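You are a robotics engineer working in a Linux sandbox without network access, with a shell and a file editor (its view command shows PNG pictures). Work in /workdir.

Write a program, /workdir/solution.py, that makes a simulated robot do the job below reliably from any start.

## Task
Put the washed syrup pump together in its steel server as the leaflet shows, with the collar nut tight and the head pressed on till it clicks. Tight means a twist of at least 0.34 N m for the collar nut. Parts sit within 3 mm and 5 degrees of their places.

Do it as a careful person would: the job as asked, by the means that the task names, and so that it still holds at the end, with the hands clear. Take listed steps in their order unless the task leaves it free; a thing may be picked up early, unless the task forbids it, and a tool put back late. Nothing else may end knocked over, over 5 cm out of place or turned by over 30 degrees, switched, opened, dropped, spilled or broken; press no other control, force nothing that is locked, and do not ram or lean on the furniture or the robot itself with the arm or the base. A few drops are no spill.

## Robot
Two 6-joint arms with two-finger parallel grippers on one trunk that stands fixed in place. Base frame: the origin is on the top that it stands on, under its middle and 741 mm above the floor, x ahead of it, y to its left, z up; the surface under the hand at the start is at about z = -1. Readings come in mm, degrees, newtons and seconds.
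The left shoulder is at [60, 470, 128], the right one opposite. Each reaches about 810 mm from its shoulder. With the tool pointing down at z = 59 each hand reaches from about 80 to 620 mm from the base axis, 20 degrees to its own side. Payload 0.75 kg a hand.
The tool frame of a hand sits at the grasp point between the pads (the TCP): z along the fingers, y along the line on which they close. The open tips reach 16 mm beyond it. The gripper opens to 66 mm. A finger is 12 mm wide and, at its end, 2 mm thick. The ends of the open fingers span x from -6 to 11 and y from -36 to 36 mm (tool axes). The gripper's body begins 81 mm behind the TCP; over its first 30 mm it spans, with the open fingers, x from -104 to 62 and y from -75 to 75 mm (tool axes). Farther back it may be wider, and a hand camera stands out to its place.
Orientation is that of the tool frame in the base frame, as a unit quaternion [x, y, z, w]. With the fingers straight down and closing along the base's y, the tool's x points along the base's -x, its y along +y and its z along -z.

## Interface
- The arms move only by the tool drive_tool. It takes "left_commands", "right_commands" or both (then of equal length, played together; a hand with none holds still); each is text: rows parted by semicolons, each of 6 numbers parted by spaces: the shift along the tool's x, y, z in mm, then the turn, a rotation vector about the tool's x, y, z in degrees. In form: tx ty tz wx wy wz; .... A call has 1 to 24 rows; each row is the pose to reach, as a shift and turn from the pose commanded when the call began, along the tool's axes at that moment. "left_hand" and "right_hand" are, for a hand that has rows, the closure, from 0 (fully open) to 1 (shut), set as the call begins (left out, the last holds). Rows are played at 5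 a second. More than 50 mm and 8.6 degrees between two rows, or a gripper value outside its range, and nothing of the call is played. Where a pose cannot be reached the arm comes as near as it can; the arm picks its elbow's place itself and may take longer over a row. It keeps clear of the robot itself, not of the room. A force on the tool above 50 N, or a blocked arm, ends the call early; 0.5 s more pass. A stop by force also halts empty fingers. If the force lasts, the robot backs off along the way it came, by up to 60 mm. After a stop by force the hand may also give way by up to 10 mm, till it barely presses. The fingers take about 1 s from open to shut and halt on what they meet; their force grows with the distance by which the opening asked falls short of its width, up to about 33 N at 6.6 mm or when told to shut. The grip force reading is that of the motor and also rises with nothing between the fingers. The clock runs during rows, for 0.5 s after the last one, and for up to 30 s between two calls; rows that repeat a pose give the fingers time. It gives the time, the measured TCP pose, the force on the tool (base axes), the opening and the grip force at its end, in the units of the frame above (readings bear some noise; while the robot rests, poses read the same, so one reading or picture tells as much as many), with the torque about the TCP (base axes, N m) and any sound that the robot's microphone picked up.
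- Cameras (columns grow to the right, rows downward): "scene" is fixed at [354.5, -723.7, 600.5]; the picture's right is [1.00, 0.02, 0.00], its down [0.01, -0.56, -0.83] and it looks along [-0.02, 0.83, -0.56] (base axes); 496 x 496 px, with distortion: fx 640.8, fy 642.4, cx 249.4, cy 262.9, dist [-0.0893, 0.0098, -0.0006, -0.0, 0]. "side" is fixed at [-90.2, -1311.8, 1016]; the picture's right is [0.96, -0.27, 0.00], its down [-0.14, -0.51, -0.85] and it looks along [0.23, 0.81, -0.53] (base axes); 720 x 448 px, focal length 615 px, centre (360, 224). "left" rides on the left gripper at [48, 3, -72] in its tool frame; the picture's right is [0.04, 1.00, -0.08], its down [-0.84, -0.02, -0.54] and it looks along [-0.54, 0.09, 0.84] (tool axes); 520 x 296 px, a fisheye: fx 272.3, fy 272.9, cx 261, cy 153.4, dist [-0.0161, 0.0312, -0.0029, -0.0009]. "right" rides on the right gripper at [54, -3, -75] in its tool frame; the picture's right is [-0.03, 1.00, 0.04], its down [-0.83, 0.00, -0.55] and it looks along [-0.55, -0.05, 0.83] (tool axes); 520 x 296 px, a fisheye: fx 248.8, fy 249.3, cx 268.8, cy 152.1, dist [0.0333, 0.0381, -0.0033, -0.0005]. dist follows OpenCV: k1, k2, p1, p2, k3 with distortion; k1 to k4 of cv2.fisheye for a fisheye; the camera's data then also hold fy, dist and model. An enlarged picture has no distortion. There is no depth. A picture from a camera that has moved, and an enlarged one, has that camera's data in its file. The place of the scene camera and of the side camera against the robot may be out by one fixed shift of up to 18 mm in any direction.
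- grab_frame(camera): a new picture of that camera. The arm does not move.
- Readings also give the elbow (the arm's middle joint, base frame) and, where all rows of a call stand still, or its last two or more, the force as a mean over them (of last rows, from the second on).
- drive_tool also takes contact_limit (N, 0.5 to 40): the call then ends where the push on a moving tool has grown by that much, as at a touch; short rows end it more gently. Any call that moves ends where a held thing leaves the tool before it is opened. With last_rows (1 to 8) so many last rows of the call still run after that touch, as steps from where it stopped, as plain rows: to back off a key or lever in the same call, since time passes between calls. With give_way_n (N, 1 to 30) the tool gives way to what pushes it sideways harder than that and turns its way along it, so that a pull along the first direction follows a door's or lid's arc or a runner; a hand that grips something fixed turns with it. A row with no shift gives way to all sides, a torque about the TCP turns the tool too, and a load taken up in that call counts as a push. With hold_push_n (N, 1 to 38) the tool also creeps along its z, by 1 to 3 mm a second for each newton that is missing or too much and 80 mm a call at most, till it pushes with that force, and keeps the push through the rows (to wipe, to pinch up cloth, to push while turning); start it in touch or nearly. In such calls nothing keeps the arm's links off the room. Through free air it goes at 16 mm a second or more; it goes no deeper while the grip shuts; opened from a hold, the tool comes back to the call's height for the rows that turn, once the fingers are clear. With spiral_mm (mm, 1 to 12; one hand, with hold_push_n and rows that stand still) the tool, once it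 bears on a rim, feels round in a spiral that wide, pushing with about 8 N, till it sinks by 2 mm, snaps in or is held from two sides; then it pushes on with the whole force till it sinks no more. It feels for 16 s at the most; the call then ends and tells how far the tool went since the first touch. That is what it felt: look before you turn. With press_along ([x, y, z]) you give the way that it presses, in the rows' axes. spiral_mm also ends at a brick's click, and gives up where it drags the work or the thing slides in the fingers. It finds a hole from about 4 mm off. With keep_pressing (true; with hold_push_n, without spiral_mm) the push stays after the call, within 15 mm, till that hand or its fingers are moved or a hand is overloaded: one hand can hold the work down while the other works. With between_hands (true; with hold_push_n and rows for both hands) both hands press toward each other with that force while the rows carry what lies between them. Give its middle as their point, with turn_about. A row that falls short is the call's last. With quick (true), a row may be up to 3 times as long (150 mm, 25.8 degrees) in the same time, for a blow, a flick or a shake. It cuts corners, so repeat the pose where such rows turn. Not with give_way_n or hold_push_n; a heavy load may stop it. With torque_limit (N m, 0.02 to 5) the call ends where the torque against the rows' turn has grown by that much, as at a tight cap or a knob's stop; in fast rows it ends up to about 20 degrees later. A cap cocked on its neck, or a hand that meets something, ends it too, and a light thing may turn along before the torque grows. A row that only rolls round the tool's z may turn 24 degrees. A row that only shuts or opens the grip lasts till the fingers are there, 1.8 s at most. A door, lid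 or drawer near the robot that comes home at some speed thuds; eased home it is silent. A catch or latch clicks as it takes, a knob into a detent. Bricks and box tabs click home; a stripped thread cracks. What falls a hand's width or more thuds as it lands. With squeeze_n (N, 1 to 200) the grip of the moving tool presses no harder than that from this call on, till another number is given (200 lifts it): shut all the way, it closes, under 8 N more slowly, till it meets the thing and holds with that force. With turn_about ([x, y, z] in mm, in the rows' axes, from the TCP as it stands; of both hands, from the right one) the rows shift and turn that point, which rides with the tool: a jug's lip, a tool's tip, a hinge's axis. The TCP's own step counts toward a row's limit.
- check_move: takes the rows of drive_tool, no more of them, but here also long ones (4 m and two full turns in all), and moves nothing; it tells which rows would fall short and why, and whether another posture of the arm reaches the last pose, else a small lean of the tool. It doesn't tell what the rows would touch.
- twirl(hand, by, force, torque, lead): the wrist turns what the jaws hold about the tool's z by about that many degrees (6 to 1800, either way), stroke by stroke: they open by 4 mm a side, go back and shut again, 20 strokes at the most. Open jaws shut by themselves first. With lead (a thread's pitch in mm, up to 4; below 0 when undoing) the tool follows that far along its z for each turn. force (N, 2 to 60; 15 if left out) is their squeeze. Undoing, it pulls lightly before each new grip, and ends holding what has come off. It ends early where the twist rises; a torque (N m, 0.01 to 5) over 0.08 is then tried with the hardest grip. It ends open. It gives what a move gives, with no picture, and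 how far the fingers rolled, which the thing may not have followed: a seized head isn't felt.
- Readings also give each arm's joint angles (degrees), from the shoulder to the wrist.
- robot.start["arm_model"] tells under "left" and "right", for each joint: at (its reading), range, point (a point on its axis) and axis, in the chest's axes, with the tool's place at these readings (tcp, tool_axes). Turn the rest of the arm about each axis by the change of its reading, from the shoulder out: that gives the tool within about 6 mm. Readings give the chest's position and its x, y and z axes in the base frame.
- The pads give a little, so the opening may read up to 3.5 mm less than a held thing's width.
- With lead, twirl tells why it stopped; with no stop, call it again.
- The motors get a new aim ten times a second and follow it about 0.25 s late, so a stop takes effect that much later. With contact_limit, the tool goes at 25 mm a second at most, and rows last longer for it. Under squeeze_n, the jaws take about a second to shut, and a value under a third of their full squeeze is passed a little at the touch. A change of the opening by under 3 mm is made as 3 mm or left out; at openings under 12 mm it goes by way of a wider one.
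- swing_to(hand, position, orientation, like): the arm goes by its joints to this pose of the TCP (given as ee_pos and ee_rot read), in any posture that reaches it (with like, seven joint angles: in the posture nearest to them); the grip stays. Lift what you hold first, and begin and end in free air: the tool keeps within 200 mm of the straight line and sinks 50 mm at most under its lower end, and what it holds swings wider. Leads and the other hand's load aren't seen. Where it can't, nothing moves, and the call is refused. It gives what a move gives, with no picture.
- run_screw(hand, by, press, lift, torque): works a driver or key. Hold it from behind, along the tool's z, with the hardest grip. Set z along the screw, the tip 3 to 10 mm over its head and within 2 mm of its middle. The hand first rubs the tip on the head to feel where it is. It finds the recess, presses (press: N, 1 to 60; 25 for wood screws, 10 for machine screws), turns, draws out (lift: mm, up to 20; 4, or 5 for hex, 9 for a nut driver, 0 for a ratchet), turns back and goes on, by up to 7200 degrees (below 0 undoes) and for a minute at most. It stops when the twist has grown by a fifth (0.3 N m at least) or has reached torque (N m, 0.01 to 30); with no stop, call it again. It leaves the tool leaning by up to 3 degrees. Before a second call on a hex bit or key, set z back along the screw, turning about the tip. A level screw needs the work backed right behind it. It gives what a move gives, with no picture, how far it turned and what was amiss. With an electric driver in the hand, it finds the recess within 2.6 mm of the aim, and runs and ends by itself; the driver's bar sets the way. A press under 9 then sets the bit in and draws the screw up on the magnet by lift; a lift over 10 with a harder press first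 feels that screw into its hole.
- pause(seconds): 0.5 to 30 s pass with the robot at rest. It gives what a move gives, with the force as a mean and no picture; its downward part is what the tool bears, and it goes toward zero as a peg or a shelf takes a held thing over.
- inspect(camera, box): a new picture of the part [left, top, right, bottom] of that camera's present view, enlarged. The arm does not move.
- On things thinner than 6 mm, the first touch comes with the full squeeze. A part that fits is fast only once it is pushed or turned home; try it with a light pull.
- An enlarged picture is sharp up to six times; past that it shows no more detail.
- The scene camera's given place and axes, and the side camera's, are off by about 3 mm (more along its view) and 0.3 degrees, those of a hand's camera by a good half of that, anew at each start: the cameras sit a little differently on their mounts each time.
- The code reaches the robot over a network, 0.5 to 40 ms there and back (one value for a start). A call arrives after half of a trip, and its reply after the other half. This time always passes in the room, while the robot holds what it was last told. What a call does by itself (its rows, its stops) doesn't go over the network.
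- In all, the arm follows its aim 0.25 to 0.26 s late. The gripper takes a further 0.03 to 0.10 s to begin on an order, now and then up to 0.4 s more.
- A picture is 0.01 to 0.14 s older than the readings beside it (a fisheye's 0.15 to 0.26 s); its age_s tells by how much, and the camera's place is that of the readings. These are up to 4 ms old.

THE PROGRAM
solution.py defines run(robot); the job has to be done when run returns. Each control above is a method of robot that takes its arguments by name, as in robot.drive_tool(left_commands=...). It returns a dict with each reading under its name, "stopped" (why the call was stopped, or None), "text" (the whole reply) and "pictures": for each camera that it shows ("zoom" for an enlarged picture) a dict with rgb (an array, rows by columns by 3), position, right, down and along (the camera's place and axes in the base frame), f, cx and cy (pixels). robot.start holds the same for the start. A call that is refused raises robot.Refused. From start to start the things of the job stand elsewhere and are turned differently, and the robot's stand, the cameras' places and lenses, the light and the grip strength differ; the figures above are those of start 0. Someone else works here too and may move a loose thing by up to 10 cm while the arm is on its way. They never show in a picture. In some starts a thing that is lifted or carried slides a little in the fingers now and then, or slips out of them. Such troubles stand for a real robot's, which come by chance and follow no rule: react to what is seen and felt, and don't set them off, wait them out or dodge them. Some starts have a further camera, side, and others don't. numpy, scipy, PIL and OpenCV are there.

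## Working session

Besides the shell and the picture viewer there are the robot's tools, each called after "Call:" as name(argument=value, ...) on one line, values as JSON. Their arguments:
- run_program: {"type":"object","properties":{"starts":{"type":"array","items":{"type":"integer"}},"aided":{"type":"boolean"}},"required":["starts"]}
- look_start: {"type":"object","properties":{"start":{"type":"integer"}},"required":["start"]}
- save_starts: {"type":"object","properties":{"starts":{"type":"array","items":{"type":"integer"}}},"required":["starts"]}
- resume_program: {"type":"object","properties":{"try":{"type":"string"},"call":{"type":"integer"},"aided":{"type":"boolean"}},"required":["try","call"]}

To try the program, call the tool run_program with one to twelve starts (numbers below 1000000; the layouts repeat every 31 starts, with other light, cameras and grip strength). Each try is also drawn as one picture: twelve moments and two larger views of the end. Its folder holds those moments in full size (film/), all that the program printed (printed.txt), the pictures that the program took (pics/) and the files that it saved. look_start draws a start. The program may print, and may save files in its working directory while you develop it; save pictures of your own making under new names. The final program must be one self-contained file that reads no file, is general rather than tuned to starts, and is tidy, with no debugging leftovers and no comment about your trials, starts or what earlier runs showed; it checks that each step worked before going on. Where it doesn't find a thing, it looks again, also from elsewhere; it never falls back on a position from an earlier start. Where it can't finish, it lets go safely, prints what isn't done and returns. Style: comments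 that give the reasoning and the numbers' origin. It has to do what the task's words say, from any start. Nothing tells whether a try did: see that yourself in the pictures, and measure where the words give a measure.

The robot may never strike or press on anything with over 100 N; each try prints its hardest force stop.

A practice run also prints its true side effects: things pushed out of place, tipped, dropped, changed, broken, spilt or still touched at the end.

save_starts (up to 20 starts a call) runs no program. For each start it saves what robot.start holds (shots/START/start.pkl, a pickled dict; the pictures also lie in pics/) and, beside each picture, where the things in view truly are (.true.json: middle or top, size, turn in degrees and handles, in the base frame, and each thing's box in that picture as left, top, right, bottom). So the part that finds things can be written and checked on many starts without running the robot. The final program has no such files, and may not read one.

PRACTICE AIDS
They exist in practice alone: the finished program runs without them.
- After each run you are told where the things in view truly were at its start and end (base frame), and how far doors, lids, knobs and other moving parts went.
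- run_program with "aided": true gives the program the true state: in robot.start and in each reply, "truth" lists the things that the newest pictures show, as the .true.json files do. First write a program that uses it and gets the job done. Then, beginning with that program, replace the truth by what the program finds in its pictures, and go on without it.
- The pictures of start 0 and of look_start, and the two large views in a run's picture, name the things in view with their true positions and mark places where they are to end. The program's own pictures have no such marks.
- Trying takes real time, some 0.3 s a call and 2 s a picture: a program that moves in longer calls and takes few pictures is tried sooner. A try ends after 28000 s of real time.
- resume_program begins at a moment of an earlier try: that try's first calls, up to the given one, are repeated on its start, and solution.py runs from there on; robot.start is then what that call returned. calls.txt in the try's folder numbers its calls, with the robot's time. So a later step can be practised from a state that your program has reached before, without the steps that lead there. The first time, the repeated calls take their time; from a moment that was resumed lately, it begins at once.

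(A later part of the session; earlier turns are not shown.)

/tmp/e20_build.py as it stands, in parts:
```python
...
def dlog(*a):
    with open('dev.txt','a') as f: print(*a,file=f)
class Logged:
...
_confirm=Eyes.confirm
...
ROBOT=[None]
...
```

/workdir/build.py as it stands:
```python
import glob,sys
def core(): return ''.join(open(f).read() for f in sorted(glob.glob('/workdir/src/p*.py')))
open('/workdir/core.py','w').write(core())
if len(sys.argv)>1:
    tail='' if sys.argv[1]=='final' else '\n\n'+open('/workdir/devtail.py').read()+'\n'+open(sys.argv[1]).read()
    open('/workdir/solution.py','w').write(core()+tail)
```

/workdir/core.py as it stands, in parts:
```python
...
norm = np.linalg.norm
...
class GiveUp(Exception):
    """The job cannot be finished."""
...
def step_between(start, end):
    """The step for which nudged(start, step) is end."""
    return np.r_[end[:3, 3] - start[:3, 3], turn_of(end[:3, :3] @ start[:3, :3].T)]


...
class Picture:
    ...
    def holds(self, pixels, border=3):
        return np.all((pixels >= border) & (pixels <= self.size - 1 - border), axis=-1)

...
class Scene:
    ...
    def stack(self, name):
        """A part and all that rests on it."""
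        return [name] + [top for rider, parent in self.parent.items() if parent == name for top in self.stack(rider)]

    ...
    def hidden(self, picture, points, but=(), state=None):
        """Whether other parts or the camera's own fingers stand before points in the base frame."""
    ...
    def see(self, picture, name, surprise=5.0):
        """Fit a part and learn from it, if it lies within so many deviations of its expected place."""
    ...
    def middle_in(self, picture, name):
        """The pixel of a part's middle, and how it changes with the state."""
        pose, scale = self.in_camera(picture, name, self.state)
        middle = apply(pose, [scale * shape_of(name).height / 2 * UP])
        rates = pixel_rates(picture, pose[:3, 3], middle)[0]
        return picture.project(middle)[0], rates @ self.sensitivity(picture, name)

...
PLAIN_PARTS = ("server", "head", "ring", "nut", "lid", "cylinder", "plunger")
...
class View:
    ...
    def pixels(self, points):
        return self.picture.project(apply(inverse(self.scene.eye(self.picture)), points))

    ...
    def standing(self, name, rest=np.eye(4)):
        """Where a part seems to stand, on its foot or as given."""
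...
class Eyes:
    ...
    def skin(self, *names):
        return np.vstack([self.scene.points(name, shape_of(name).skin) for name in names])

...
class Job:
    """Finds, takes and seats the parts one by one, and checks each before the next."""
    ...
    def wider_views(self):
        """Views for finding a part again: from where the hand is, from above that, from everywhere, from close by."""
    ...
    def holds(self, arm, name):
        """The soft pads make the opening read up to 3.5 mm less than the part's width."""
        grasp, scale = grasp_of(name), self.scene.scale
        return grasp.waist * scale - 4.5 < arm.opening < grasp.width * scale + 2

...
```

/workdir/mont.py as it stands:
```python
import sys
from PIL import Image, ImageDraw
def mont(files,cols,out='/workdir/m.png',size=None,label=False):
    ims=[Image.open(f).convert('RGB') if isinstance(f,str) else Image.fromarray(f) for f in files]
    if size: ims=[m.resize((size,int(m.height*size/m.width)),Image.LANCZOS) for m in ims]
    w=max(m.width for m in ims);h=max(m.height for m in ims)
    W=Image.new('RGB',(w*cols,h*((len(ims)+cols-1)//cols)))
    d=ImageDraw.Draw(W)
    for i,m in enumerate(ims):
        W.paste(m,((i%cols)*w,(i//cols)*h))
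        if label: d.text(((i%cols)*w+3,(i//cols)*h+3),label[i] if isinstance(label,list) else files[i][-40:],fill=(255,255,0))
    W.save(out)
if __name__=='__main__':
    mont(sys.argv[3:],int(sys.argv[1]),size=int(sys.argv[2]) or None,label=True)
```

View /workdir/m.png

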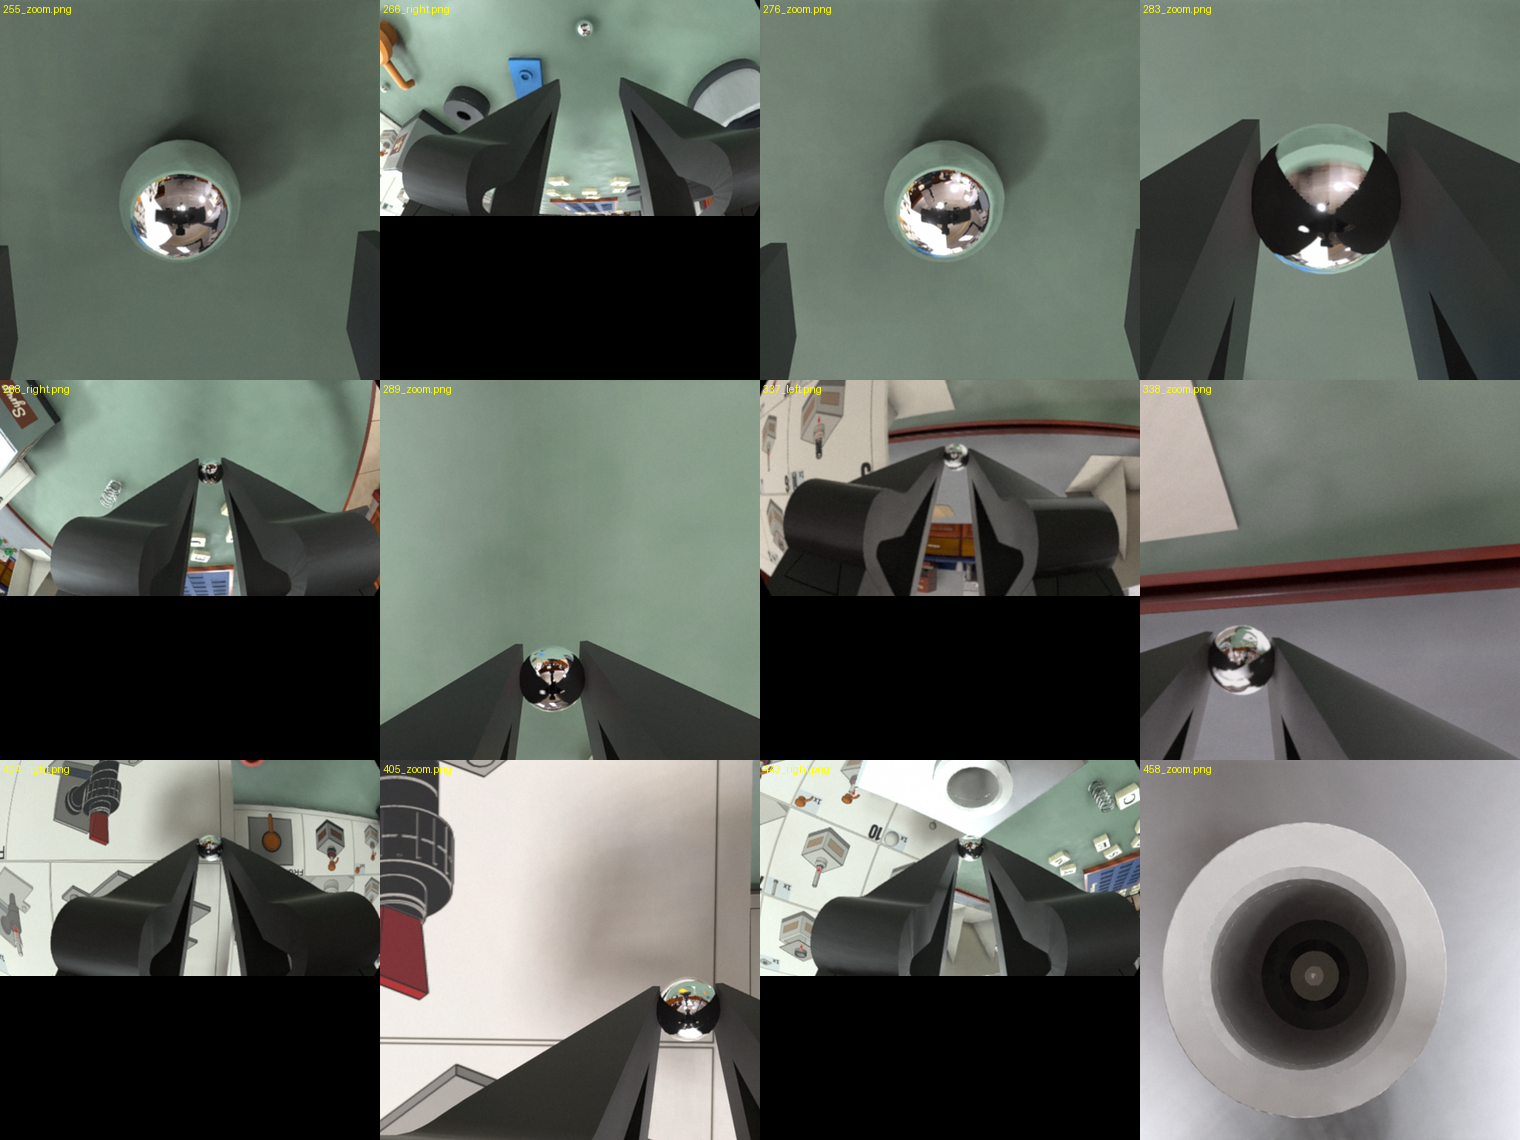

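```bash
cd /workdir && sed -n '/^class View/,$p' src/p6_find.py; grep -n "class Fit" -A32 src/p3_filter.py
```

```text
class View:
    """A picture with its pixels sorted by colour.

    Colours count against the green table's own, which takes out the camera's cast. Where that tone
    is not known yet, it is taken from points that mostly show bare table.
    """

    def __init__(self, scene, picture, bare, table_tone=None):
        self.scene, self.picture = scene, picture
        blurred = cv2.GaussianBlur(picture.rgb.astype(np.float32), (0, 0), 1.0)
        red, green, blue = np.log(blurred + 4).transpose(2, 0, 1)
        tones = np.dstack([red - green, blue - green, green])
        self.table_tone = self.commonest_green(tones, bare) if table_tone is None else table_tone
        redder, bluer, lighter = (tones - self.table_tone).transpose(2, 0, 1)
        # Grey and white things are about 0.12 redder than the table. Mirrors show by contrast alone.
        contrast = cv2.morphologyEx(green, cv2.MORPH_GRADIENT, np.ones((3, 3)))
        self.table = ((abs(redder) < 0.055) & (abs(bluer) < 0.08) & (lighter > -0.7) & (contrast < 0.09)
                      & (blurred.min(axis=2) < 240))
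        plain = ~self.table & (abs(redder - 0.1) < 0.22) & (abs(bluer - 0.05) < 0.3)
        self.colours = {"plain": plain, "dark": plain & (lighter < -0.2), "grey": plain & (bluer < 0.25),
                        "busy": plain & (contrast > 0.06), "red": (redder > 0.35) & (bluer > -0.3),
                        "orange": (redder > 0.18) & (bluer < -0.1)}

    def commonest_green(self, tones, points):
        pixels = self.pixels(points[~self.scene.hidden(self.picture, points)])
        tones = self.picture.lookup(tones, pixels[self.picture.holds(pixels)])
        if not len(tones):
            return np.full(3, np.inf)   # so nothing counts as table
        return np.median(tones[tones[:, 0] <= np.percentile(tones[:, 0], 60)], axis=0)

    def pixels(self, points):
        return self.picture.project(apply(inverse(self.scene.eye(self.picture)), points))

    def shows(self, mask, points):
        pixels = self.pixels(points)
        return self.picture.holds(pixels, 1) & self.picture.lookup(mask, pixels)

    def likely_spots(self, name, mask, body, around):
        """Free spots on the table at which these points of a part's body would show in the mask."""
        scene, shape = self.scene, shape_of(name)
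        spots = table_grid((50, -640), (700, 640), np.clip(shape.radius / 8, 1.5, 4), scene.table).reshape(-1, 3)
        spots = spots[self.shows(mask, spots + body[0]) | self.shows(mask, spots + body[len(body) // 2])]
        spots = spots[self.shows(mask, spots[:, None] + body).mean(axis=1) > 0.6]
        for other, parent in scene.parent.items():
            if parent == "table" and other != name:
                apart = norm(spots - scene.pose(other)[:3, 3], axis=1)
                spots = spots[apart > 0.9 * (shape.girth + shape_of(other).girth)]
        # A part printed on a leaflet has no table round it.
        spots = spots[self.shows(self.table, spots[:, None] + around).mean(axis=1) > 0.15]
        return spots[~scene.hidden(self.picture, spots + body.mean(axis=0), scene.stack(name))]

    def outline_scores(self, shape, spots, pose):
        """For a part in this pose at each of some nearby spots, how much of its outline lies on edges."""
        scale, eye, middle = self.scene.scale, self.scene.eye(self.picture), spots.mean(axis=0)
        points, tangents, _ = shape.edges(apply(inverse(pose), eye[:3, 3] - middle) / scale)
        every = slice(None, None, len(points) // 60 + 1)
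        points, tangents = apply(pose, scale * points[every]), tangents[every] @ pose[:3, :3].T
        normals = self.picture.normals(apply(inverse(eye), middle + points), tangents @ eye[:3, :3])
        pixels = self.picture.project(apply(inverse(eye), spots[:, None] + points))
        return (self.picture.holds(pixels)
                * np.exp(-0.5 * (self.picture.edge_distance(pixels, normals) / 1.5) ** 2)).mean(axis=1)

    def best_poses(self, shape, candidates):
        """The four likeliest (score, pose) from candidates: a pose, its spots and how well their colours suit."""
        found, best = [], []
        for pose, spots, merit in candidates:
            tiles = np.floor(spots[:, :2] / 60) @ (1, 100)   # within a tile the same edges show
            for tile in np.unique(tiles):
                near = spots[tiles == tile]
                scores = 0.4 * merit[tiles == tile] + 0.6 * self.outline_scores(shape, near, pose)
                found += [(scores[k], shifted(pose, near[k])) for k in np.argsort(-scores)[:40] if scores[k] > 0.55]
        for score, pose in sorted(found, key=lambda pair: -pair[0]):
            if len(best) < 4 and all(norm((pose - other)[:3, 3]) > 2 * shape.girth for _, other in best):
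                best.append((score, pose))
        return best

    def merit(self, mask, spots, body, around):
        """For a part at each spot, how much of its body shows in the mask, and how much round it is table."""
        return (self.shows(mask, spots[:, None] + body).mean(axis=1)
                + self.shows(self.table, spots[:, None] + around).mean(axis=1)) / 2

    def standing(self, name, rest=np.eye(4)):
        """Where a part seems to stand, on its foot or as given."""
        kind = "closed" if len(self.scene.stack(name)) > 1 else name.split()[-1]
        shape, mask, body = SHAPES[kind], self.colours[LOOKS[kind][0]], self.scene.scale * LOOKS[kind][1]
        around = circle(shape.girth + 8, 0, 16)
        spots = self.likely_spots(name, mask, body, around)
        merit = self.merit(mask, spots, body, around)
        yaws = range(0, shape.period, 5) if shape.period and name in PLAIN_PARTS else [0]
        return self.best_poses(shape, [(frame(rot_z(yaw)) @ rest, spots, merit) for yaw in yaws])

    def lying(self, name, clutter):
        """Where a part seems to lie on its side. The bulk of the other things is left out, since some look like it."""
        shape, mask, rest = SHAPES[name], self.colours[LOOKS[name][0]], toppled(name, self.scene.scale)
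        beside = [(0, side * (shape.girth + 6), z) for side in (1, -1) for z in np.linspace(0, shape.height, 6)]
        middle = circle(shape.girth / 2, TOPPLED[name][1], 8)
        spots = self.likely_spots(name, mask, middle, circle(max(shape.height / 2, shape.girth) + 8, 0, 16))
        spots, candidates = spots[clutter.distance(spots) > -10], []
        for yaw, roll in itertools.product(range(0, 360, 6), (SPOUT_ROLL, -SPOUT_ROLL) if name == "head" else [0]):
            pose = frame(rot_z(yaw)) @ rest @ frame(rot_z(roll))
            merit = self.merit(mask, spots, apply(pose, LOOKS[name][1]), apply(pose, beside))
            candidates.append((pose, spots[merit > 0.68], merit[merit > 0.68]))
        return self.best_poses(shape, candidates)

    def fallen(self, name, clutter):
        if name in UPENDING:
            yield from self.standing(name, upended(name, self.scene.scale))
        if name in TOPPLED:
            yield from self.lying(name, clutter)


def widened(cells, steps):
    """A mask grown by that many cells, or shrunk if they are below zero."""
    if steps < 0:
        return ~widened(~cells, -steps)
    return cv2.distanceTransform(np.uint8(~cells), cv2.DIST_L2, 5) <= steps


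class Relief:
    """The height of all that stands on the table besides the pump's parts."""

    CELL, LOW, HIGH = 5.0, (0, -760), (860, 760)
    SMALL, TALL = 110, 295   # no other thing, and no leaflet, is higher
    SLANT = 17.0             # a leaflet's face leans back by this much

    def __init__(self, scene, views):
        self.grid = grid = table_grid(self.LOW, self.HIGH, self.CELL, scene.table)
        bare = np.any([view.shows(view.table, grid) for view in views], axis=0)
        covered, grey = np.zeros_like(bare), np.zeros(bare.shape)
        for view in views:
            explained = widened(scene.hidden(view.picture, grid.reshape(-1, 3)).reshape(bare.shape), 2.5)
            covered |= view.shows(~view.table, grid) & ~explained & ~bare
            # Glare makes a coloured thing grey in a view or two, so the views vote.
            mask = view.colours["grey"]
            grey += ~explained * (1.0 * view.shows(mask, grid) - view.shows(~mask, grid))
        covered &= widened(widened(covered, -1), 1.5)   # specks are deep shadow
        # A thing is no higher than the lowest line of sight that passes over it to the table.
        levels = np.arange(self.CELL, self.SMALL + 1, self.CELL)
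        columns = grid[covered][:, None] + levels[:, None] * UP
        clear = np.any([view.shows(view.table, columns) for view in views], axis=0)
        clear[:, -1] = True
        self.heights = np.zeros(bare.shape)
        self.heights[covered] = levels[clear.argmax(axis=1)]
        # Only a leaflet covers a grey or white patch 130 mm wide. Its corners lie 19 cells from that core.
        core = widened(widened(widened((grey > 0) & ~bare, 4), -4) & ~bare, -13) & (grid[..., 0] > 350)
        self.raise_leaflets(widened(core, 22) & widened(widened(~bare, -1.5), 2.5) & ~bare, bare)
        self.clear(scene)

    def raise_leaflets(self, cells, bare):
        """They stand upright all round, but slant back from a straight side of over 300 mm."""
        points, border = self.grid[cells], self.grid[cells & np.roll(bare, 1, axis=0)]
        heights = np.full(len(points), float(self.TALL))
        for _ in range(4):   # two leaflets, and the table's far edge on either side
            sides = []
            for yaw in np.arange(-70, 70, 0.5):
                depths = border @ rot_z(yaw)[:, 0]
                on_line = abs(depths[:, None] - depths) < self.CELL
                sides += [(row.sum(), yaw, row) for row in on_line[np.argsort(on_line.sum(axis=1))[-1:]]]
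            if not sides:
                break
            _, yaw, on_line = max(sides, key=lambda side: side[0])
            side, local = border[on_line] @ rot_z(yaw), points @ rot_z(yaw)
            border = border[~on_line]
            if len(np.unique(side[:, 1] // 10)) > 30:
                depths = local[:, 0] - side[:, 0].mean() + self.CELL
                behind = (depths > -self.CELL) & (abs(local[:, 1, None] - side[:, 1]).min(axis=1) < 30)
                heights[behind] = np.clip(depths[behind] / np.tan(np.radians(self.SLANT)), 10, heights[behind])
        self.heights[cells] = heights

    def clear(self, scene):
        """Leave out the parts that are known by now, and work out the distances."""
        for name, parent in scene.parent.items():
            if parent == "table":
                local = apply(inverse(scene.pose(name)), self.grid.reshape(-1, 3)) / scene.scale
                gaps = np.min([shape_of(name).distance(local + z * UP) for z in (8, 20)], axis=0)
                self.heights[gaps.reshape(self.heights.shape) < 9] = 0
        solid = self.heights[..., None] > np.arange(0, self.TALL + 70, self.CELL)
        self.field = self.CELL * np.where(solid, 0.5 - distance_transform_edt(solid),
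                                          distance_transform_edt(~solid) - 0.5).astype(np.float32)

    def distance(self, points):
        return map_coordinates(self.field, ((points - self.grid[0, 0]) / self.CELL).T, order=1, mode="nearest")


class Eyes:
    """Takes the pictures and feeds them to the filter."""

    def __init__(self, robot, scene):
        self.robot, self.scene, self.table_tones = robot, scene, {}
        self.doubtful = []   # sightings that call for a closer look: (share of the outline, place)
        self.lenses = {camera: Picture(camera, data) for camera, data in robot.start["pictures"].items()}
        for hand in HANDS:
            scene.see(self.lenses[hand], hand)   # the fingers tell how the camera sits on its bracket

    def view(self, camera):
        data = self.robot.grab_frame(camera=camera)["pictures"][camera]
        middle = table_grid((100, -400), (450, 400), 8, self.scene.table).reshape(-1, 3)
        view = View(self.scene, Picture(camera, data, self.scene.q.get(camera)), middle, self.table_tones.get(camera))
        self.table_tones[camera] = view.table_tone
        return view

    def zoom(self, camera, points, margin=8):
        """An enlarged picture that holds these points, or None if the camera does not see them."""
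        lens = self.lenses[camera]
        pixels = lens.project(apply(inverse(self.scene.eye(lens)), points))
        pixels = pixels[lens.holds(pixels, -25)]
        if not len(pixels):
            return None
        middle = (pixels.min(axis=0) + pixels.max(axis=0)) / 2
        half = max(np.ptp(pixels, axis=0).max() / 2 + margin, lens.size[0] / 12)   # sharp up to six times
        low, high = np.maximum(middle - half, 0), np.minimum(middle + half, lens.size)
        reply = self.robot.inspect(camera=camera, box=[int(v) for v in (*low, *high)])
        return Picture(camera, reply["pictures"]["zoom"])

    def skin(self, *names):
        return np.vstack([self.scene.points(name, shape_of(name).skin) for name in names])

    def top_seen(self, hand, pose, name):
        """How many edge samples of a part's top the hand's camera would see from a pose."""
        scene, lens, now = self.scene, self.lenses[hand], self.scene.q[hand]
        scene.q[hand] = scene.joints_at(hand, pose)
        points = apply(scene.eye(lens), scene.samples(lens, name, scene.state)[1])
        scene.q[hand] = now
        return np.sum(points[:, 2] > self.skin(name)[:, 2].max() - 5)

    def doubt_grip(self, name, times=1.0):
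        """A held part may slide between the pads and turn about their axis."""
        middle = pinched(name, self.scene.relative(name))
        self.scene.loosen(name, times * np.array([1.0, 0.1, 1.0, 0.7, 2.0, 1.0]), middle)

    def insist(self, picture, name):
        """Fit a part. If it is not quite where expected, allow for a knock or a slide."""
        scene, before = self.scene, self.scene.snapshot()
        fit = scene.see(picture, name)
        if fit.sure or fit.samples < 50:
            return fit
        first = scene.snapshot()
        scene.revert(before)
        if scene.parent[name] in HANDS:
            self.doubt_grip(name, 4)
        elif scene.parent[name] == "table":
            scene.loosen(name, [6, 6, 0, 0, 0, 10])
        else:
            scene.loosen(name, [1, 1, 5, 2, 2, 5])
            scene.shaken(4)
        scene.doubt_arm(picture.camera, 3)
        second = scene.see(picture, name)
        if second.sure:
            return second
        scene.revert(first)
        return fit

    def see_all(self, picture, named=()):
        """Fit the named parts and the plain ones that show as well, those with most edges first."""
        scene = self.scene
        counts = {name: len(scene.samples(picture, name, scene.state)[1])
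                  for name in scene.parent if name in PLAIN_PARTS or name in named}
        return {name: self.insist(picture, name) if name in named else scene.see(picture, name, surprise=3.5)
                for name in sorted(counts, key=lambda name: (name in FAINT_PARTS, -counts[name]))
                if counts[name] >= 40 or name in named}

    def look(self, camera, *names, points=None, margin=10):
        """Fit parts in an enlarged picture of them, or of these points."""
        picture = self.zoom(camera, self.skin(*names) if points is None else points, margin)
        return dict.fromkeys(names, Fit()) if picture is None else self.see_all(picture, names)

    def server_stays(self, fits):
        """Whether these fits leave the server where the map has it. All the parts in it have a say."""
        fits = [fits[name] for name in self.scene.stack("server") if name in fits and name in PLAIN_PARTS]
        samples = sum(fit.samples for fit in fits)
        return samples < 60 or sum(fit.share * fit.samples for fit in fits) > 0.42 * samples

    def stands_in(self, view, enlarged, name):
        """Whether a part surely shows in an enlarged piece of a view. Of the server, the parts in it count too."""
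        scene, place = self.scene, self.scene.pose(name)[:3, 3]
        fit = scene.see(enlarged, name)
        if fit:
            self.doubtful.append((fit.share, place))
        if name in PLAIN_PARTS:
            return fit.sure or any(scene.see(enlarged, part).sure
                                   for part in scene.stack(name)[1:] if part in PLAIN_PARTS)
        # A bolt's head looks like a ball, but has no table close round it. The enlarged picture has its own cast.
        near = table_grid(place[:2] - 60, place[:2] + 60, 3, scene.table).reshape(-1, 3)
        close = View(scene, enlarged, near[view.shows(view.table, near)])
        around = scene.points(name, circle(shape_of(name).girth + 4, 6))
        return fit.sure and close.shows(close.table, around).mean() > 0.2

    def confirm(self, view, name, pose, anew):
        """Check a sighting in an enlarged picture, and keep it if it holds."""
        scene, picture, before = self.scene, view.picture, self.scene.snapshot()
        middle = scene.scale * shape_of(name).height / 2 * UP
        pixel = view.pixels(apply(pose, middle))
        twins = [other for other, parent in scene.parent.items()
                 if other != name and parent == "table" and shape_of(other) is shape_of(name)]
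        if any(scene.sighted(picture, twin, pixel).surprise < 3 for twin in twins):
            return False
        if anew:
            if name == "server" and name in scene.parent:   # keep its sides as they were counted
                turned = heading(scene.pose(name)[:, 0]) - heading(pose[:, 0])
                pose = pose @ frame(rot_z(turned - wrap(turned, 90)))
            propped = 3.0 * (tilt_of(pose) > 60)   # a toppled part may lie with one end on something low
            doubt = [150, 150, propped, propped, propped, 5 if name in PLAIN_PARTS else 12]
            scene.put(name, "table", shifted(pose, -scene.table * UP), doubt, middle)
        guess = scene.sighted(picture, name, pixel)
        if guess.surprise < 4:
            scene.state, scene.spread = guess.state, guess.spread
            enlarged = self.zoom(picture.camera, self.skin(name))
            if enlarged is not None and self.stands_in(view, enlarged, name):
                return True
        scene.revert(before)
        return False

    def search(self, view, missing):
        """Look for the missing parts, and strike those found off the list. The others correct the map."""
        scene = self.scene
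        for name in (*PLAIN_PARTS, *FAINT_PARTS):
            if name in missing:
                if any(self.confirm(view, name, pose, True) for _, pose in view.standing(name)):
                    missing.remove(name)
            elif name in PLAIN_PARTS and scene.parent.get(name) == "table":
                if not view.picture.holds(scene.middle_in(view.picture, name)[0]):
                    continue
                if scene.doubt_in(view.picture, name) < 4:
                    scene.see(view.picture, name)
                else:
                    any(self.confirm(view, name, pose, False) for _, pose in view.standing(name))

    def spot(self, view, name, clutter):
        """Look for a part that may have fallen. Tells whether it is on the map now."""
        missing = [name]
        self.search(view, missing)
        return not missing or any(self.confirm(view, name, pose, True) for _, pose in view.fallen(name, clutter))

    def which_way_up(self, camera, name):
        """Keep a part on the map as it is or end over end, whichever fits better."""
        scene, ways, picture = self.scene, [], self.zoom(camera, self.skin(name), 25)
        for _ in range(2):
            scene.put(name, "table", scene.relative(name) @ upended(name, scene.scale), [8, 8, 1, 2, 2, 12])
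            ways.append((scene.fit(picture, name).share, scene.snapshot()))
        scene.revert(max(ways, key=lambda way: way[0])[1])
15:class Fit:
16-    """How well a part's outline lay on a picture: the share of its samples that met an edge."""
17-
18-    def __init__(self, share=0.0, samples=0, surprise=0.0, state=None, spread=None, shape=Shape):
19-        self.share, self.samples, self.surprise = share, samples, surprise
20-        self.state, self.spread = state, spread
21-        # It takes less to correct a part where it is expected than to tell it from all other things.
22-        self.fair = bool(samples >= 20 and share >= 0.75 * shape.SURE and surprise < 5)
23-        self.sure = bool(samples >= 50 and share >= shape.SURE and surprise < 5)
24-
25-    def __bool__(self):
26-        return self.fair
27-
28-
29-class Scene:
30-    """An extended Kalman filter over small corrections to all poses."""
31-
32-    # Standard deviations. Those of the cameras and arms follow the task's description.
33-    ARM_DOUBT = {"joints": [0.8, 1, 1, 3, 3, 3], "sag": [0.8] * 3, "base": [7] * 3 + [0.4] * 3,
34-                 "tip": [2.5] * 3, "local": [0.7] * 3 + [0.15] * 3, "mount": [1.3] * 3 + [0.2] * 3}
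35-    LOCAL_RANGE = 150.0   # travel after which the unexplained rest of an arm's error is new
36-    # Play of the seated parts: shifts, and turns about a point 30 mm up, where the plunger is guided.
37-    PLAY = {"lid": [0.8, 0.8, 0, 0, 0, 0.5], "cylinder": [0.25, 0.25, 0.1, 0, 0, 0], "nut": [0.3, 0.3, 0.3, 0, 0, 0],
38-            "plunger": [0.3, 0.3, 0.6, 1.3, 1.3, 0], "ring": [0.5, 0.5, 0, 0, 0, 0]}
39-
40-    def __init__(self, start):
41-        doubts = {"scale": [0.025], "table": [6.0], "scene": [9] * 3 + [0.3] * 3, "side": [9] * 3 + [0.3] * 3}
42-        doubts.update({(hand, key): doubt for hand in HANDS for key, doubt in self.ARM_DOUBT.items()})
43-        doubts.update({name: [0] * 6 for name in PARTS})
44-        ends = np.cumsum([len(doubt) for doubt in doubts.values()])
45-        self.slot = {key: np.arange(end - len(doubt), end) for (key, doubt), end in zip(doubts.items(), ends)}
46-        self.state = np.zeros(ends[-1])
47-        self.state[self.slot["scale"]], self.state[self.slot["table"]] = 0.985, -4.0
```

```bash
cd /workdir/runs/073_start410/pics && python3 /workdir/mont.py 4 380 267_zoom.png 352_scene.png 353_zoom.png 354_zoom.png 355_zoom.png 359_right.png 360_zoom.png 361_zoom.png 362_zoom.png 434_left.png 435_zoom.png 436_zoom.png
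```

```text
(no output)
```

View /workdir/m.png

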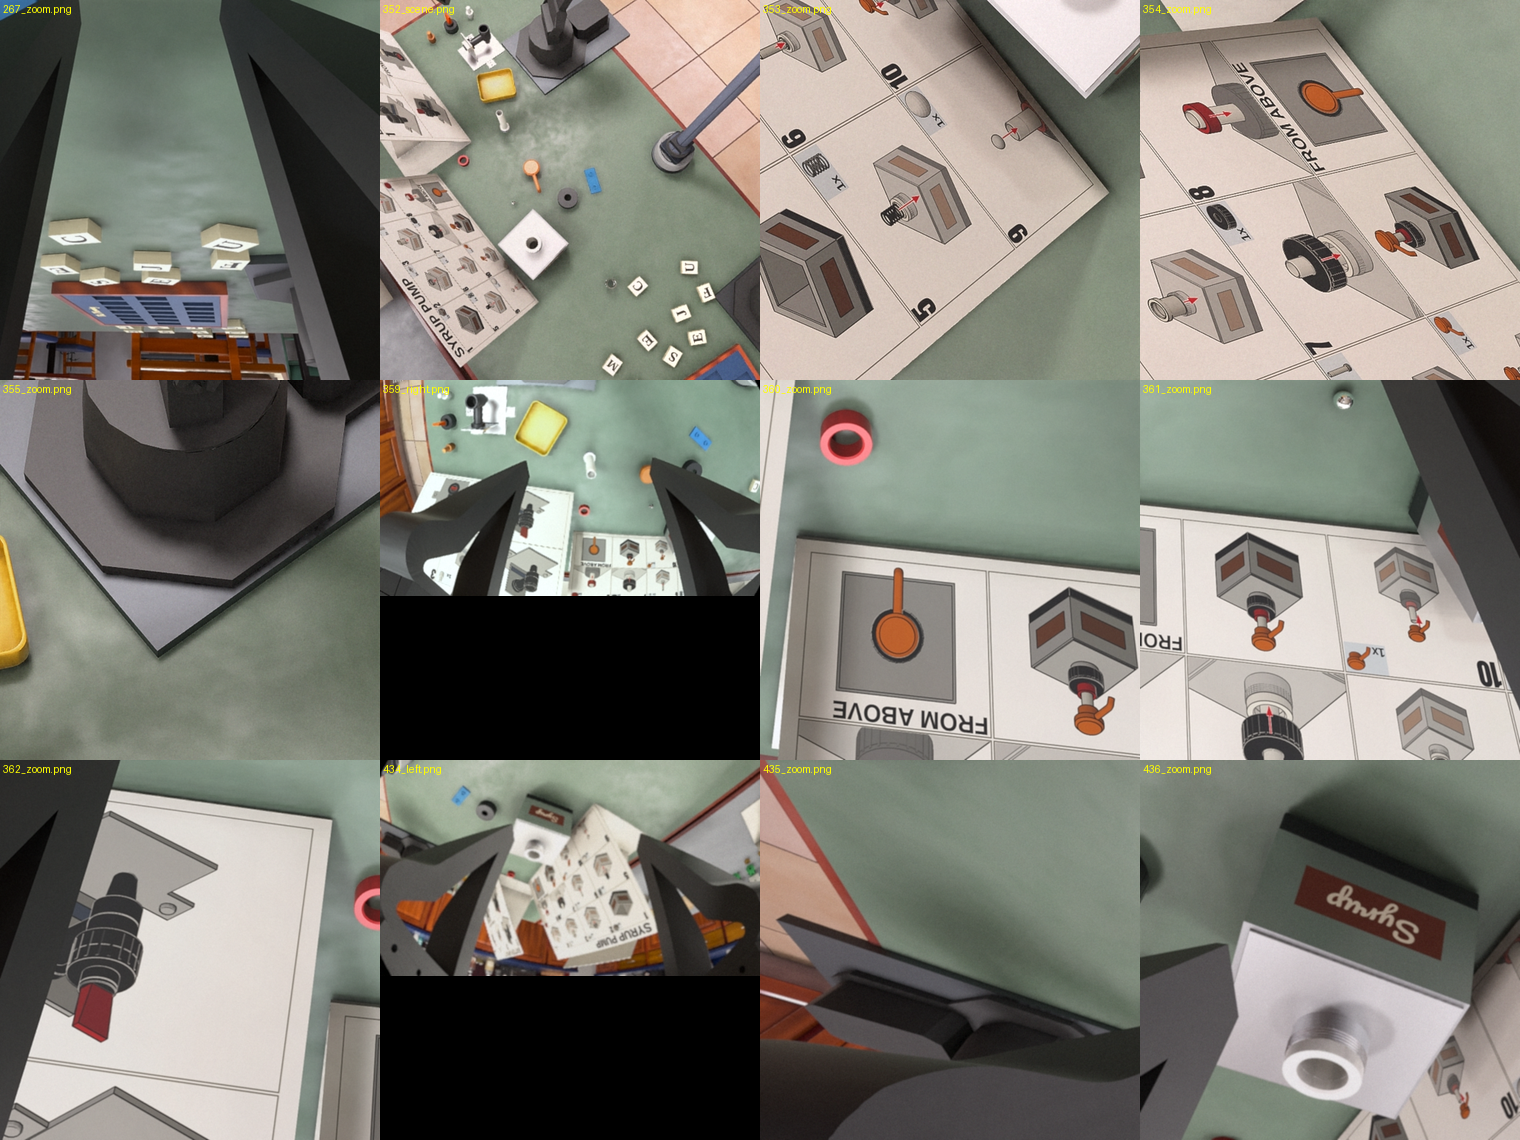

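```bash
cd /workdir && grep -n "SURE" src/*.py | head; grep -n "def hidden" -A22 src/p3_filter.py; grep -n "def sighted" -A14 src/p3_filter.py; grep -n "def see" -A16 src/p3_filter.py; grep -n "def stack" -A6 src/p3_filter.py; grep -n "^PLAIN_PARTS\|^FAINT_PARTS" src/*.py; sed -n 1,25p src/p6_find.py; grep -n "def project" -A16 src/*.py; grep -n "def holds" -A4 src/p1_base.py src/p3_filter.py
```

```text
src/p2_shapes.py:19:    SURE = 0.6      # share of the outline that has to show: the part gives 0.7 up, others under 0.45
src/p2_shapes.py:135:    SURE = 0.47
src/p3_filter.py:22:        self.fair = bool(samples >= 20 and share >= 0.75 * shape.SURE and surprise < 5)
src/p3_filter.py:23:        self.sure = bool(samples >= 50 and share >= shape.SURE and surprise < 5)
214:    def hidden(self, picture, points, but=(), state=None):
215-        """Whether other parts or the camera's own fingers stand before points in the base frame."""
216-        eye = self.eye(picture, state)[:3, 3]
217-        hidden = np.zeros(len(points), bool)
218-        for other in self.parent:
219-            if other not in but:
220-                back = inverse(self.pose(other, state))
221-                hidden |= shape_of(other).hides(apply(back, eye) / self.scale,
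222-                                                apply(back, points) / self.scale, Shape.SKIN)
223-        if picture.camera in HANDS and picture.camera not in but:
224-            back = inverse(self.tool(picture.camera, picture.q, state))
225-            hidden |= fingers_hide(apply(back, eye), apply(back, points), self.opening[picture.camera])
226-        return hidden
227-
228-    def looks_of(self, name):
229-        if name.endswith("ball") and self.parent[name] != "table":
230-            return SHAPES["lifted ball"]
231-        return SHAPES["neck"] if name == "lid" and name in self.pinned else shape_of(name)
232-
233-    def samples(self, picture, name, state):
234-        """The visible edge samples in the camera's frame: origin, points, normals, curve numbers."""
235-        pose, scale = self.in_camera(picture, name, state)
236-        if name in HANDS:
345:    def sighted(self, picture, name, pixel):
346-        """What follows if a part's middle shows at this pixel, give or take two."""
347-        expected, rows = self.middle_in(picture, name)
348-        cross, miss = self.spread @ rows.T, pixel - expected
349-        weight = np.linalg.inv(rows @ cross + 2.0 ** 2 * np.eye(2))
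350-        return Fit(surprise=np.sqrt(miss @ weight @ miss), state=self.state + cross @ weight @ miss,
351-                   spread=self.spread - cross @ weight @ cross.T)
352-
353-
354-def pixel_rates(picture, origin, points):
355-    """Pixel motion of points per mm of shift, degree of turn and unit of growth about the origin."""
356-    arms = points - origin
357-    motions = [*np.eye(3), *(np.radians(np.cross(axis, arms)) for axis in np.eye(3)), arms]
358-    pixels = picture.project(points)
359-    return np.stack([(picture.project(points + 1e-3 * motion) - pixels) / 1e-3 for motion in motions], -1)
321:    def see(self, picture, name, surprise=5.0):
322-        """Fit a part and learn from it, if it lies within so many deviations of its expected place."""
323-        if name == "spring" and self.parent[name] not in HANDS:
324-            fit = self.fit_any_turn(picture, name)
325-        elif name == "head" and self.parent[name] != "table":
326-            fit = self.fit_rolled(picture, name)
327-        else:
328-            fit = self.fit(picture, name)
329-        if fit and fit.surprise < surprise:
330-            self.state, self.spread = fit.state, fit.spread
331-        return fit
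332-
333-    def middle_in(self, picture, name):
334-        """The pixel of a part's middle, and how it changes with the state."""
335-        pose, scale = self.in_camera(picture, name, self.state)
336-        middle = apply(pose, [scale * shape_of(name).height / 2 * UP])
337-        rates = pixel_rates(picture, pose[:3, 3], middle)[0]
115:    def stack(self, name):
116-        """A part and all that rests on it."""
117-        return [name] + [top for rider, parent in self.parent.items() if parent == name for top in self.stack(rider)]
118-
119-    def held_by(self, hand):
120-        return next((name for name, parent in self.parent.items() if parent == hand), None)
121-
src/p6_find.py:16:PLAIN_PARTS = ("server", "head", "ring", "nut", "lid", "cylinder", "plunger")
src/p6_find.py:17:FAINT_PARTS = ("spring", "inlet ball", "outlet ball")


# ---------------------------------------------------------------------------------------------
# Looking: finding the parts, and what else stands on the table
# ---------------------------------------------------------------------------------------------

# Each shape's colour, and points of it that show that colour however it is turned.
LOOKS = {
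    "server": ("dark", circle(30, 97, 8)), "closed": ("plain", circle(45, 100, 12)),
    "lid": ("plain", circle(45, 10, 12)), "cylinder": ("plain", np.linspace(10 * UP, 95 * UP, 8)),
    "ball": ("busy", circle(3, 6.35, 6)), "spring": ("busy", np.vstack([circle(8, 12, 5), circle(8, 32, 5)])),
    "plunger": ("plain", np.linspace(5 * UP, 95 * UP, 8)), "nut": ("dark", circle(19, 22, 8)),
    "ring": ("red", circle(11, 12, 8)), "head": ("orange", circle(14, 28, 8)),
}
# Plain parts come first: they correct the camera's place, and their pixels need no other explanation.
PLAIN_PARTS = ("server", "head", "ring", "nut", "lid", "cylinder", "plunger")
FAINT_PARTS = ("spring", "inlet ball", "outlet ball")


class View:
    """A picture with its pixels sorted by colour.

    Colours count against the green table's own, which takes out the camera's cast. Where that tone
    is not known yet, it is taken from points that mostly show bare table.
    """
src/p1_base.py:236:    def project(self, points):
src/p1_base.py-237-        """Pixels of points in the camera's frame; those behind it land far outside."""
src/p1_base.py-238-        x, y, z = np.moveaxis(points, -1, 0)
src/p1_base.py-239-        data = self.data
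src/p1_base.py-240-        if data.get("model") == "fisheye":
src/p1_base.py-241-            radius = np.hypot(x, y) + 1e-9
src/p1_base.py-242-            angle = np.arctan2(radius, z)
src/p1_base.py-243-            gain = angle * np.polyval([*data["dist"][::-1], 1], np.minimum(angle, 1.4) ** 2) / radius
src/p1_base.py-244-            a, b = x * gain, y * gain
src/p1_base.py-245-        else:
src/p1_base.py-246-            a, b = x / np.maximum(z, 1), y / np.maximum(z, 1)
src/p1_base.py-247-            if data.get("dist") is not None:
src/p1_base.py-248-                k1, k2, p1, p2, k3 = data["dist"]
src/p1_base.py-249-                r2 = np.minimum(a * a + b * b, 1)
src/p1_base.py-250-                gain = 1 + r2 * (k1 + r2 * (k2 + r2 * k3))
src/p1_base.py-251-                a, b = (a * gain + 2 * p1 * a * b + p2 * (r2 + 2 * a * a),
src/p1_base.py-252-                        b * gain + p1 * (r2 + 2 * b * b) + 2 * p2 * a * b)
src/p1_base.py:256:    def holds(self, pixels, border=3):
src/p1_base.py-257-        return np.all((pixels >= border) & (pixels <= self.size - 1 - border), axis=-1)
src/p1_base.py-258-
src/p1_base.py-259-    def lookup(self, layer, pixels):
src/p1_base.py-260-        """Values of a picture-sized array at the nearest pixels."""
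```

```bash
cd /workdir && cat > e26.py <<'EOF'
def probe(job):
    sc,eyes=job.scene,job.eyes;true=sc.pose('server');t0=time.time()
    def stands_in(view,enlarged,name):
        fits={p:sc.see(enlarged,p) for p in sc.stack(name) if p in PLAIN_PARTS}
        pts=eyes.skin('lid');vis=np.mean(view.picture.holds(view.pixels(pts))&~sc.hidden(view.picture,pts,sc.stack(name)))
        e=step_between(true,sc.pose(name));n=sum(f.samples for f in fits.values())
        dlog(f'PROBE #{ROBOT[0].n}',view.picture.camera,f'err {norm(e[:2]):.0f} {e[5]:.0f} vis {vis:.2f} pooled {sum(f.share*f.samples for f in fits.values())/max(n,1):.2f}',' '.join(f'{k[:3]}:{100*f.share:.0f}/{f.samples}/{f.surprise:.1f}' for k,f in fits.items()),'OLD'*any(f.sure for f in fits.values()))
        return False
    eyes.stands_in=stands_in
    for k,view in zip(range(15),job.wider_views()):
        if k==3: continue
        poses=[p for _,p in view.standing('server')]
        if view.picture.holds(sc.middle_in(view.picture,'server')[0]): dlog('PROBE old place');poses.insert(0,true)
        for pose in poses: _confirm(eyes,view,'server',pose,True)
    del eyes.stands_in
_p2=Job.persist
def p2(self,step,name=None):
    if name=='cylinder' and self.scene.pose('server')[1,3]<-100 or name=='inlet ball':
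        probe(self);raise GiveUp('enough')
    _p2(self,step,name)
Job.persist=p2
_run=run
def run(robot): _run(Logged(robot))
EOF
python3 build.py e26.py
```

```text
(no output)
```

Call:
run_program(starts=[410,415], aided=true)

```text
start 410: the program ran to its end; ended at 429 s after 331 calls; force stops 0; side effects: none; picture: runs/074_start410/film.png
truly, at the start (base frame, mm): syrup server middle [455.0, -28.0, 40.0], turned 98.0 degrees; server lid middle [509.0, 223.0, 6.0], turned 3.0 degrees; pump cylinder middle [242.0, 12.0, 41.0], turned 86.0 degrees; valve ball middle [150.0, -122.0, -3.0], turned -43.0 degrees; pump spring middle [361.0, 166.0, 13.0], turned 149.0 degrees; pump plunger middle [319.0, -352.0, 42.0], turned 157.0 degrees; portion ring middle [468.0, -343.0, -2.0], turned 4.0 degrees; valve ball middle [430.0, -160.0, -3.0], turned -134.0 degrees; collar nut middle [307.0, -79.0, 2.0], turned -79.0 degrees; pump head middle [342.0, -182.0, 6.0], turned 161.0 degrees; letter tile middle [309.0, 216.0, -2.0], turned -87.0 degrees; ball rest middle [221.0, -77.0, -5.0], turned -112.0 degrees; leaflet middle [646.0, -133.0, 133.0], turned -88.0 degrees; letter tile middle [170.0, 264.0, -2.0], turned -130.0 degrees; scrap tray middle [262.0, -469.0, 2.0], turned -116.0 degrees; letter tile middle [377.0, 336.0, -2.0], turned 4.0 degrees
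truly, at the end (base frame, mm): syrup server middle [455.0, -28.0, 40.0], turned 98.0 degrees; server lid middle [455.0, -28.0, 96.0], turned -82.0 degrees; pump cylinder middle [455.0, -28.0, 70.0], turned 64.0 degrees; valve ball middle [150.0, -122.0, -3.0], turned -43.0 degrees; pump spring middle [361.0, 166.0, 13.0], turned 149.0 degrees; pump plunger middle [319.0, -352.0, 42.0], turned 157.0 degrees; portion ring middle [468.0, -343.0, -2.0], turned 4.0 degrees; valve ball middle [430.0, -160.0, -3.0], turned -134.0 degrees; collar nut middle [307.0, -79.0, 2.0], turned -79.0 degrees; pump head middle [342.0, -182.0, 6.0], turned 161.0 degrees; letter board middle [344.0, 641.0, 0.0], turned -97.0 degrees; scrap tray middle [262.0, -469.0, 2.0], turned -116.0 degrees; leaflet middle [519.0, -603.0, 133.0], turned -91.0 degrees; letter tile middle [272.0, 411.0, -2.0], turned -120.0 degrees; letter tile middle [352.0, 406.0, -2.0], turned -71.0 degrees; letter tile middle [265.0, 339.0, -2.0], turned -108.0 degrees
Not done: inlet ball, spring, plunger, nut, ring, outlet ball, head (enough).

start 415: the program ran to its end; ended at 334 s after 253 calls; force stops 0; side effects: none; picture: runs/074_start415/film.png
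truly, at the start (base frame, mm): syrup server middle [388.0, -160.0, 49.0], turned -4.0 degrees; server lid middle [421.0, 48.0, 15.0], turned -175.0 degrees; pump cylinder middle [523.0, -95.0, 50.0], turned 153.0 degrees; valve ball middle [447.0, -50.0, 6.0], turned 109.0 degrees; pump spring middle [293.0, 60.0, 21.0], turned -145.0 degrees; pump plunger middle [462.0, -469.0, 51.0], turned -23.0 degrees; portion ring middle [427.0, -334.0, 7.0], turned -178.0 degrees; valve ball middle [239.0, 80.0, 6.0], turned 177.0 degrees; collar nut middle [355.0, -281.0, 11.0], turned -108.0 degrees; pump head middle [253.0, -262.0, 15.0], turned -135.0 degrees; letter tile middle [326.0, 381.0, 7.0], turned -103.0 degrees; letter tile middle [482.0, 387.0, 7.0], turned -33.0 degrees; letter board middle [341.0, 589.0, 8.0], turned -101.0 degrees; ball rest middle [279.0, -163.0, 4.0], turned -85.0 degrees; letter tile middle [403.0, 283.0, 7.0], turned 17.0 degrees; letter tile middle [511.0, 319.0, 7.0], turned -91.0 degrees
truly, at the end (base frame, mm): syrup server middle [388.0, -160.0, 49.0], turned -4.0 degrees; server lid middle [387.0, -159.0, 105.0], turned 176.0 degrees; pump cylinder middle [523.0, -95.0, 50.0], turned 153.0 degrees; pump spring middle [293.0, 60.0, 21.0], turned -145.0 degrees; pump plunger middle [462.0, -469.0, 51.0], turned -23.0 degrees; portion ring middle [427.0, -334.0, 7.0], turned -178.0 degrees; valve ball middle [239.0, 80.0, 6.0], turned 177.0 degrees; collar nut middle [355.0, -281.0, 11.0], turned -108.0 degrees; pump head middle [253.0, -262.0, 15.0], turned -135.0 degrees; letter board middle [341.0, 589.0, 8.0], turned -101.0 degrees; scrap tray middle [335.0, -530.0, 11.0], turned -94.0 degrees; letter tile middle [326.0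, 381.0, 7.0], turned -103.0 degrees; letter tile middle [175.0, 381.0, 7.0], turned -107.0 degrees; letter tile middle [482.0, 387.0, 7.0], turned -33.0 degrees; leaflet middle [643.0, -629.0, 139.0], turned -83.0 degrees; letter tile middle [403.0, 283.0, 7.0], turned 17.0 degrees
Not done: cylinder, inlet ball, spring, plunger, nut, ring, outlet ball, head (enough).
```

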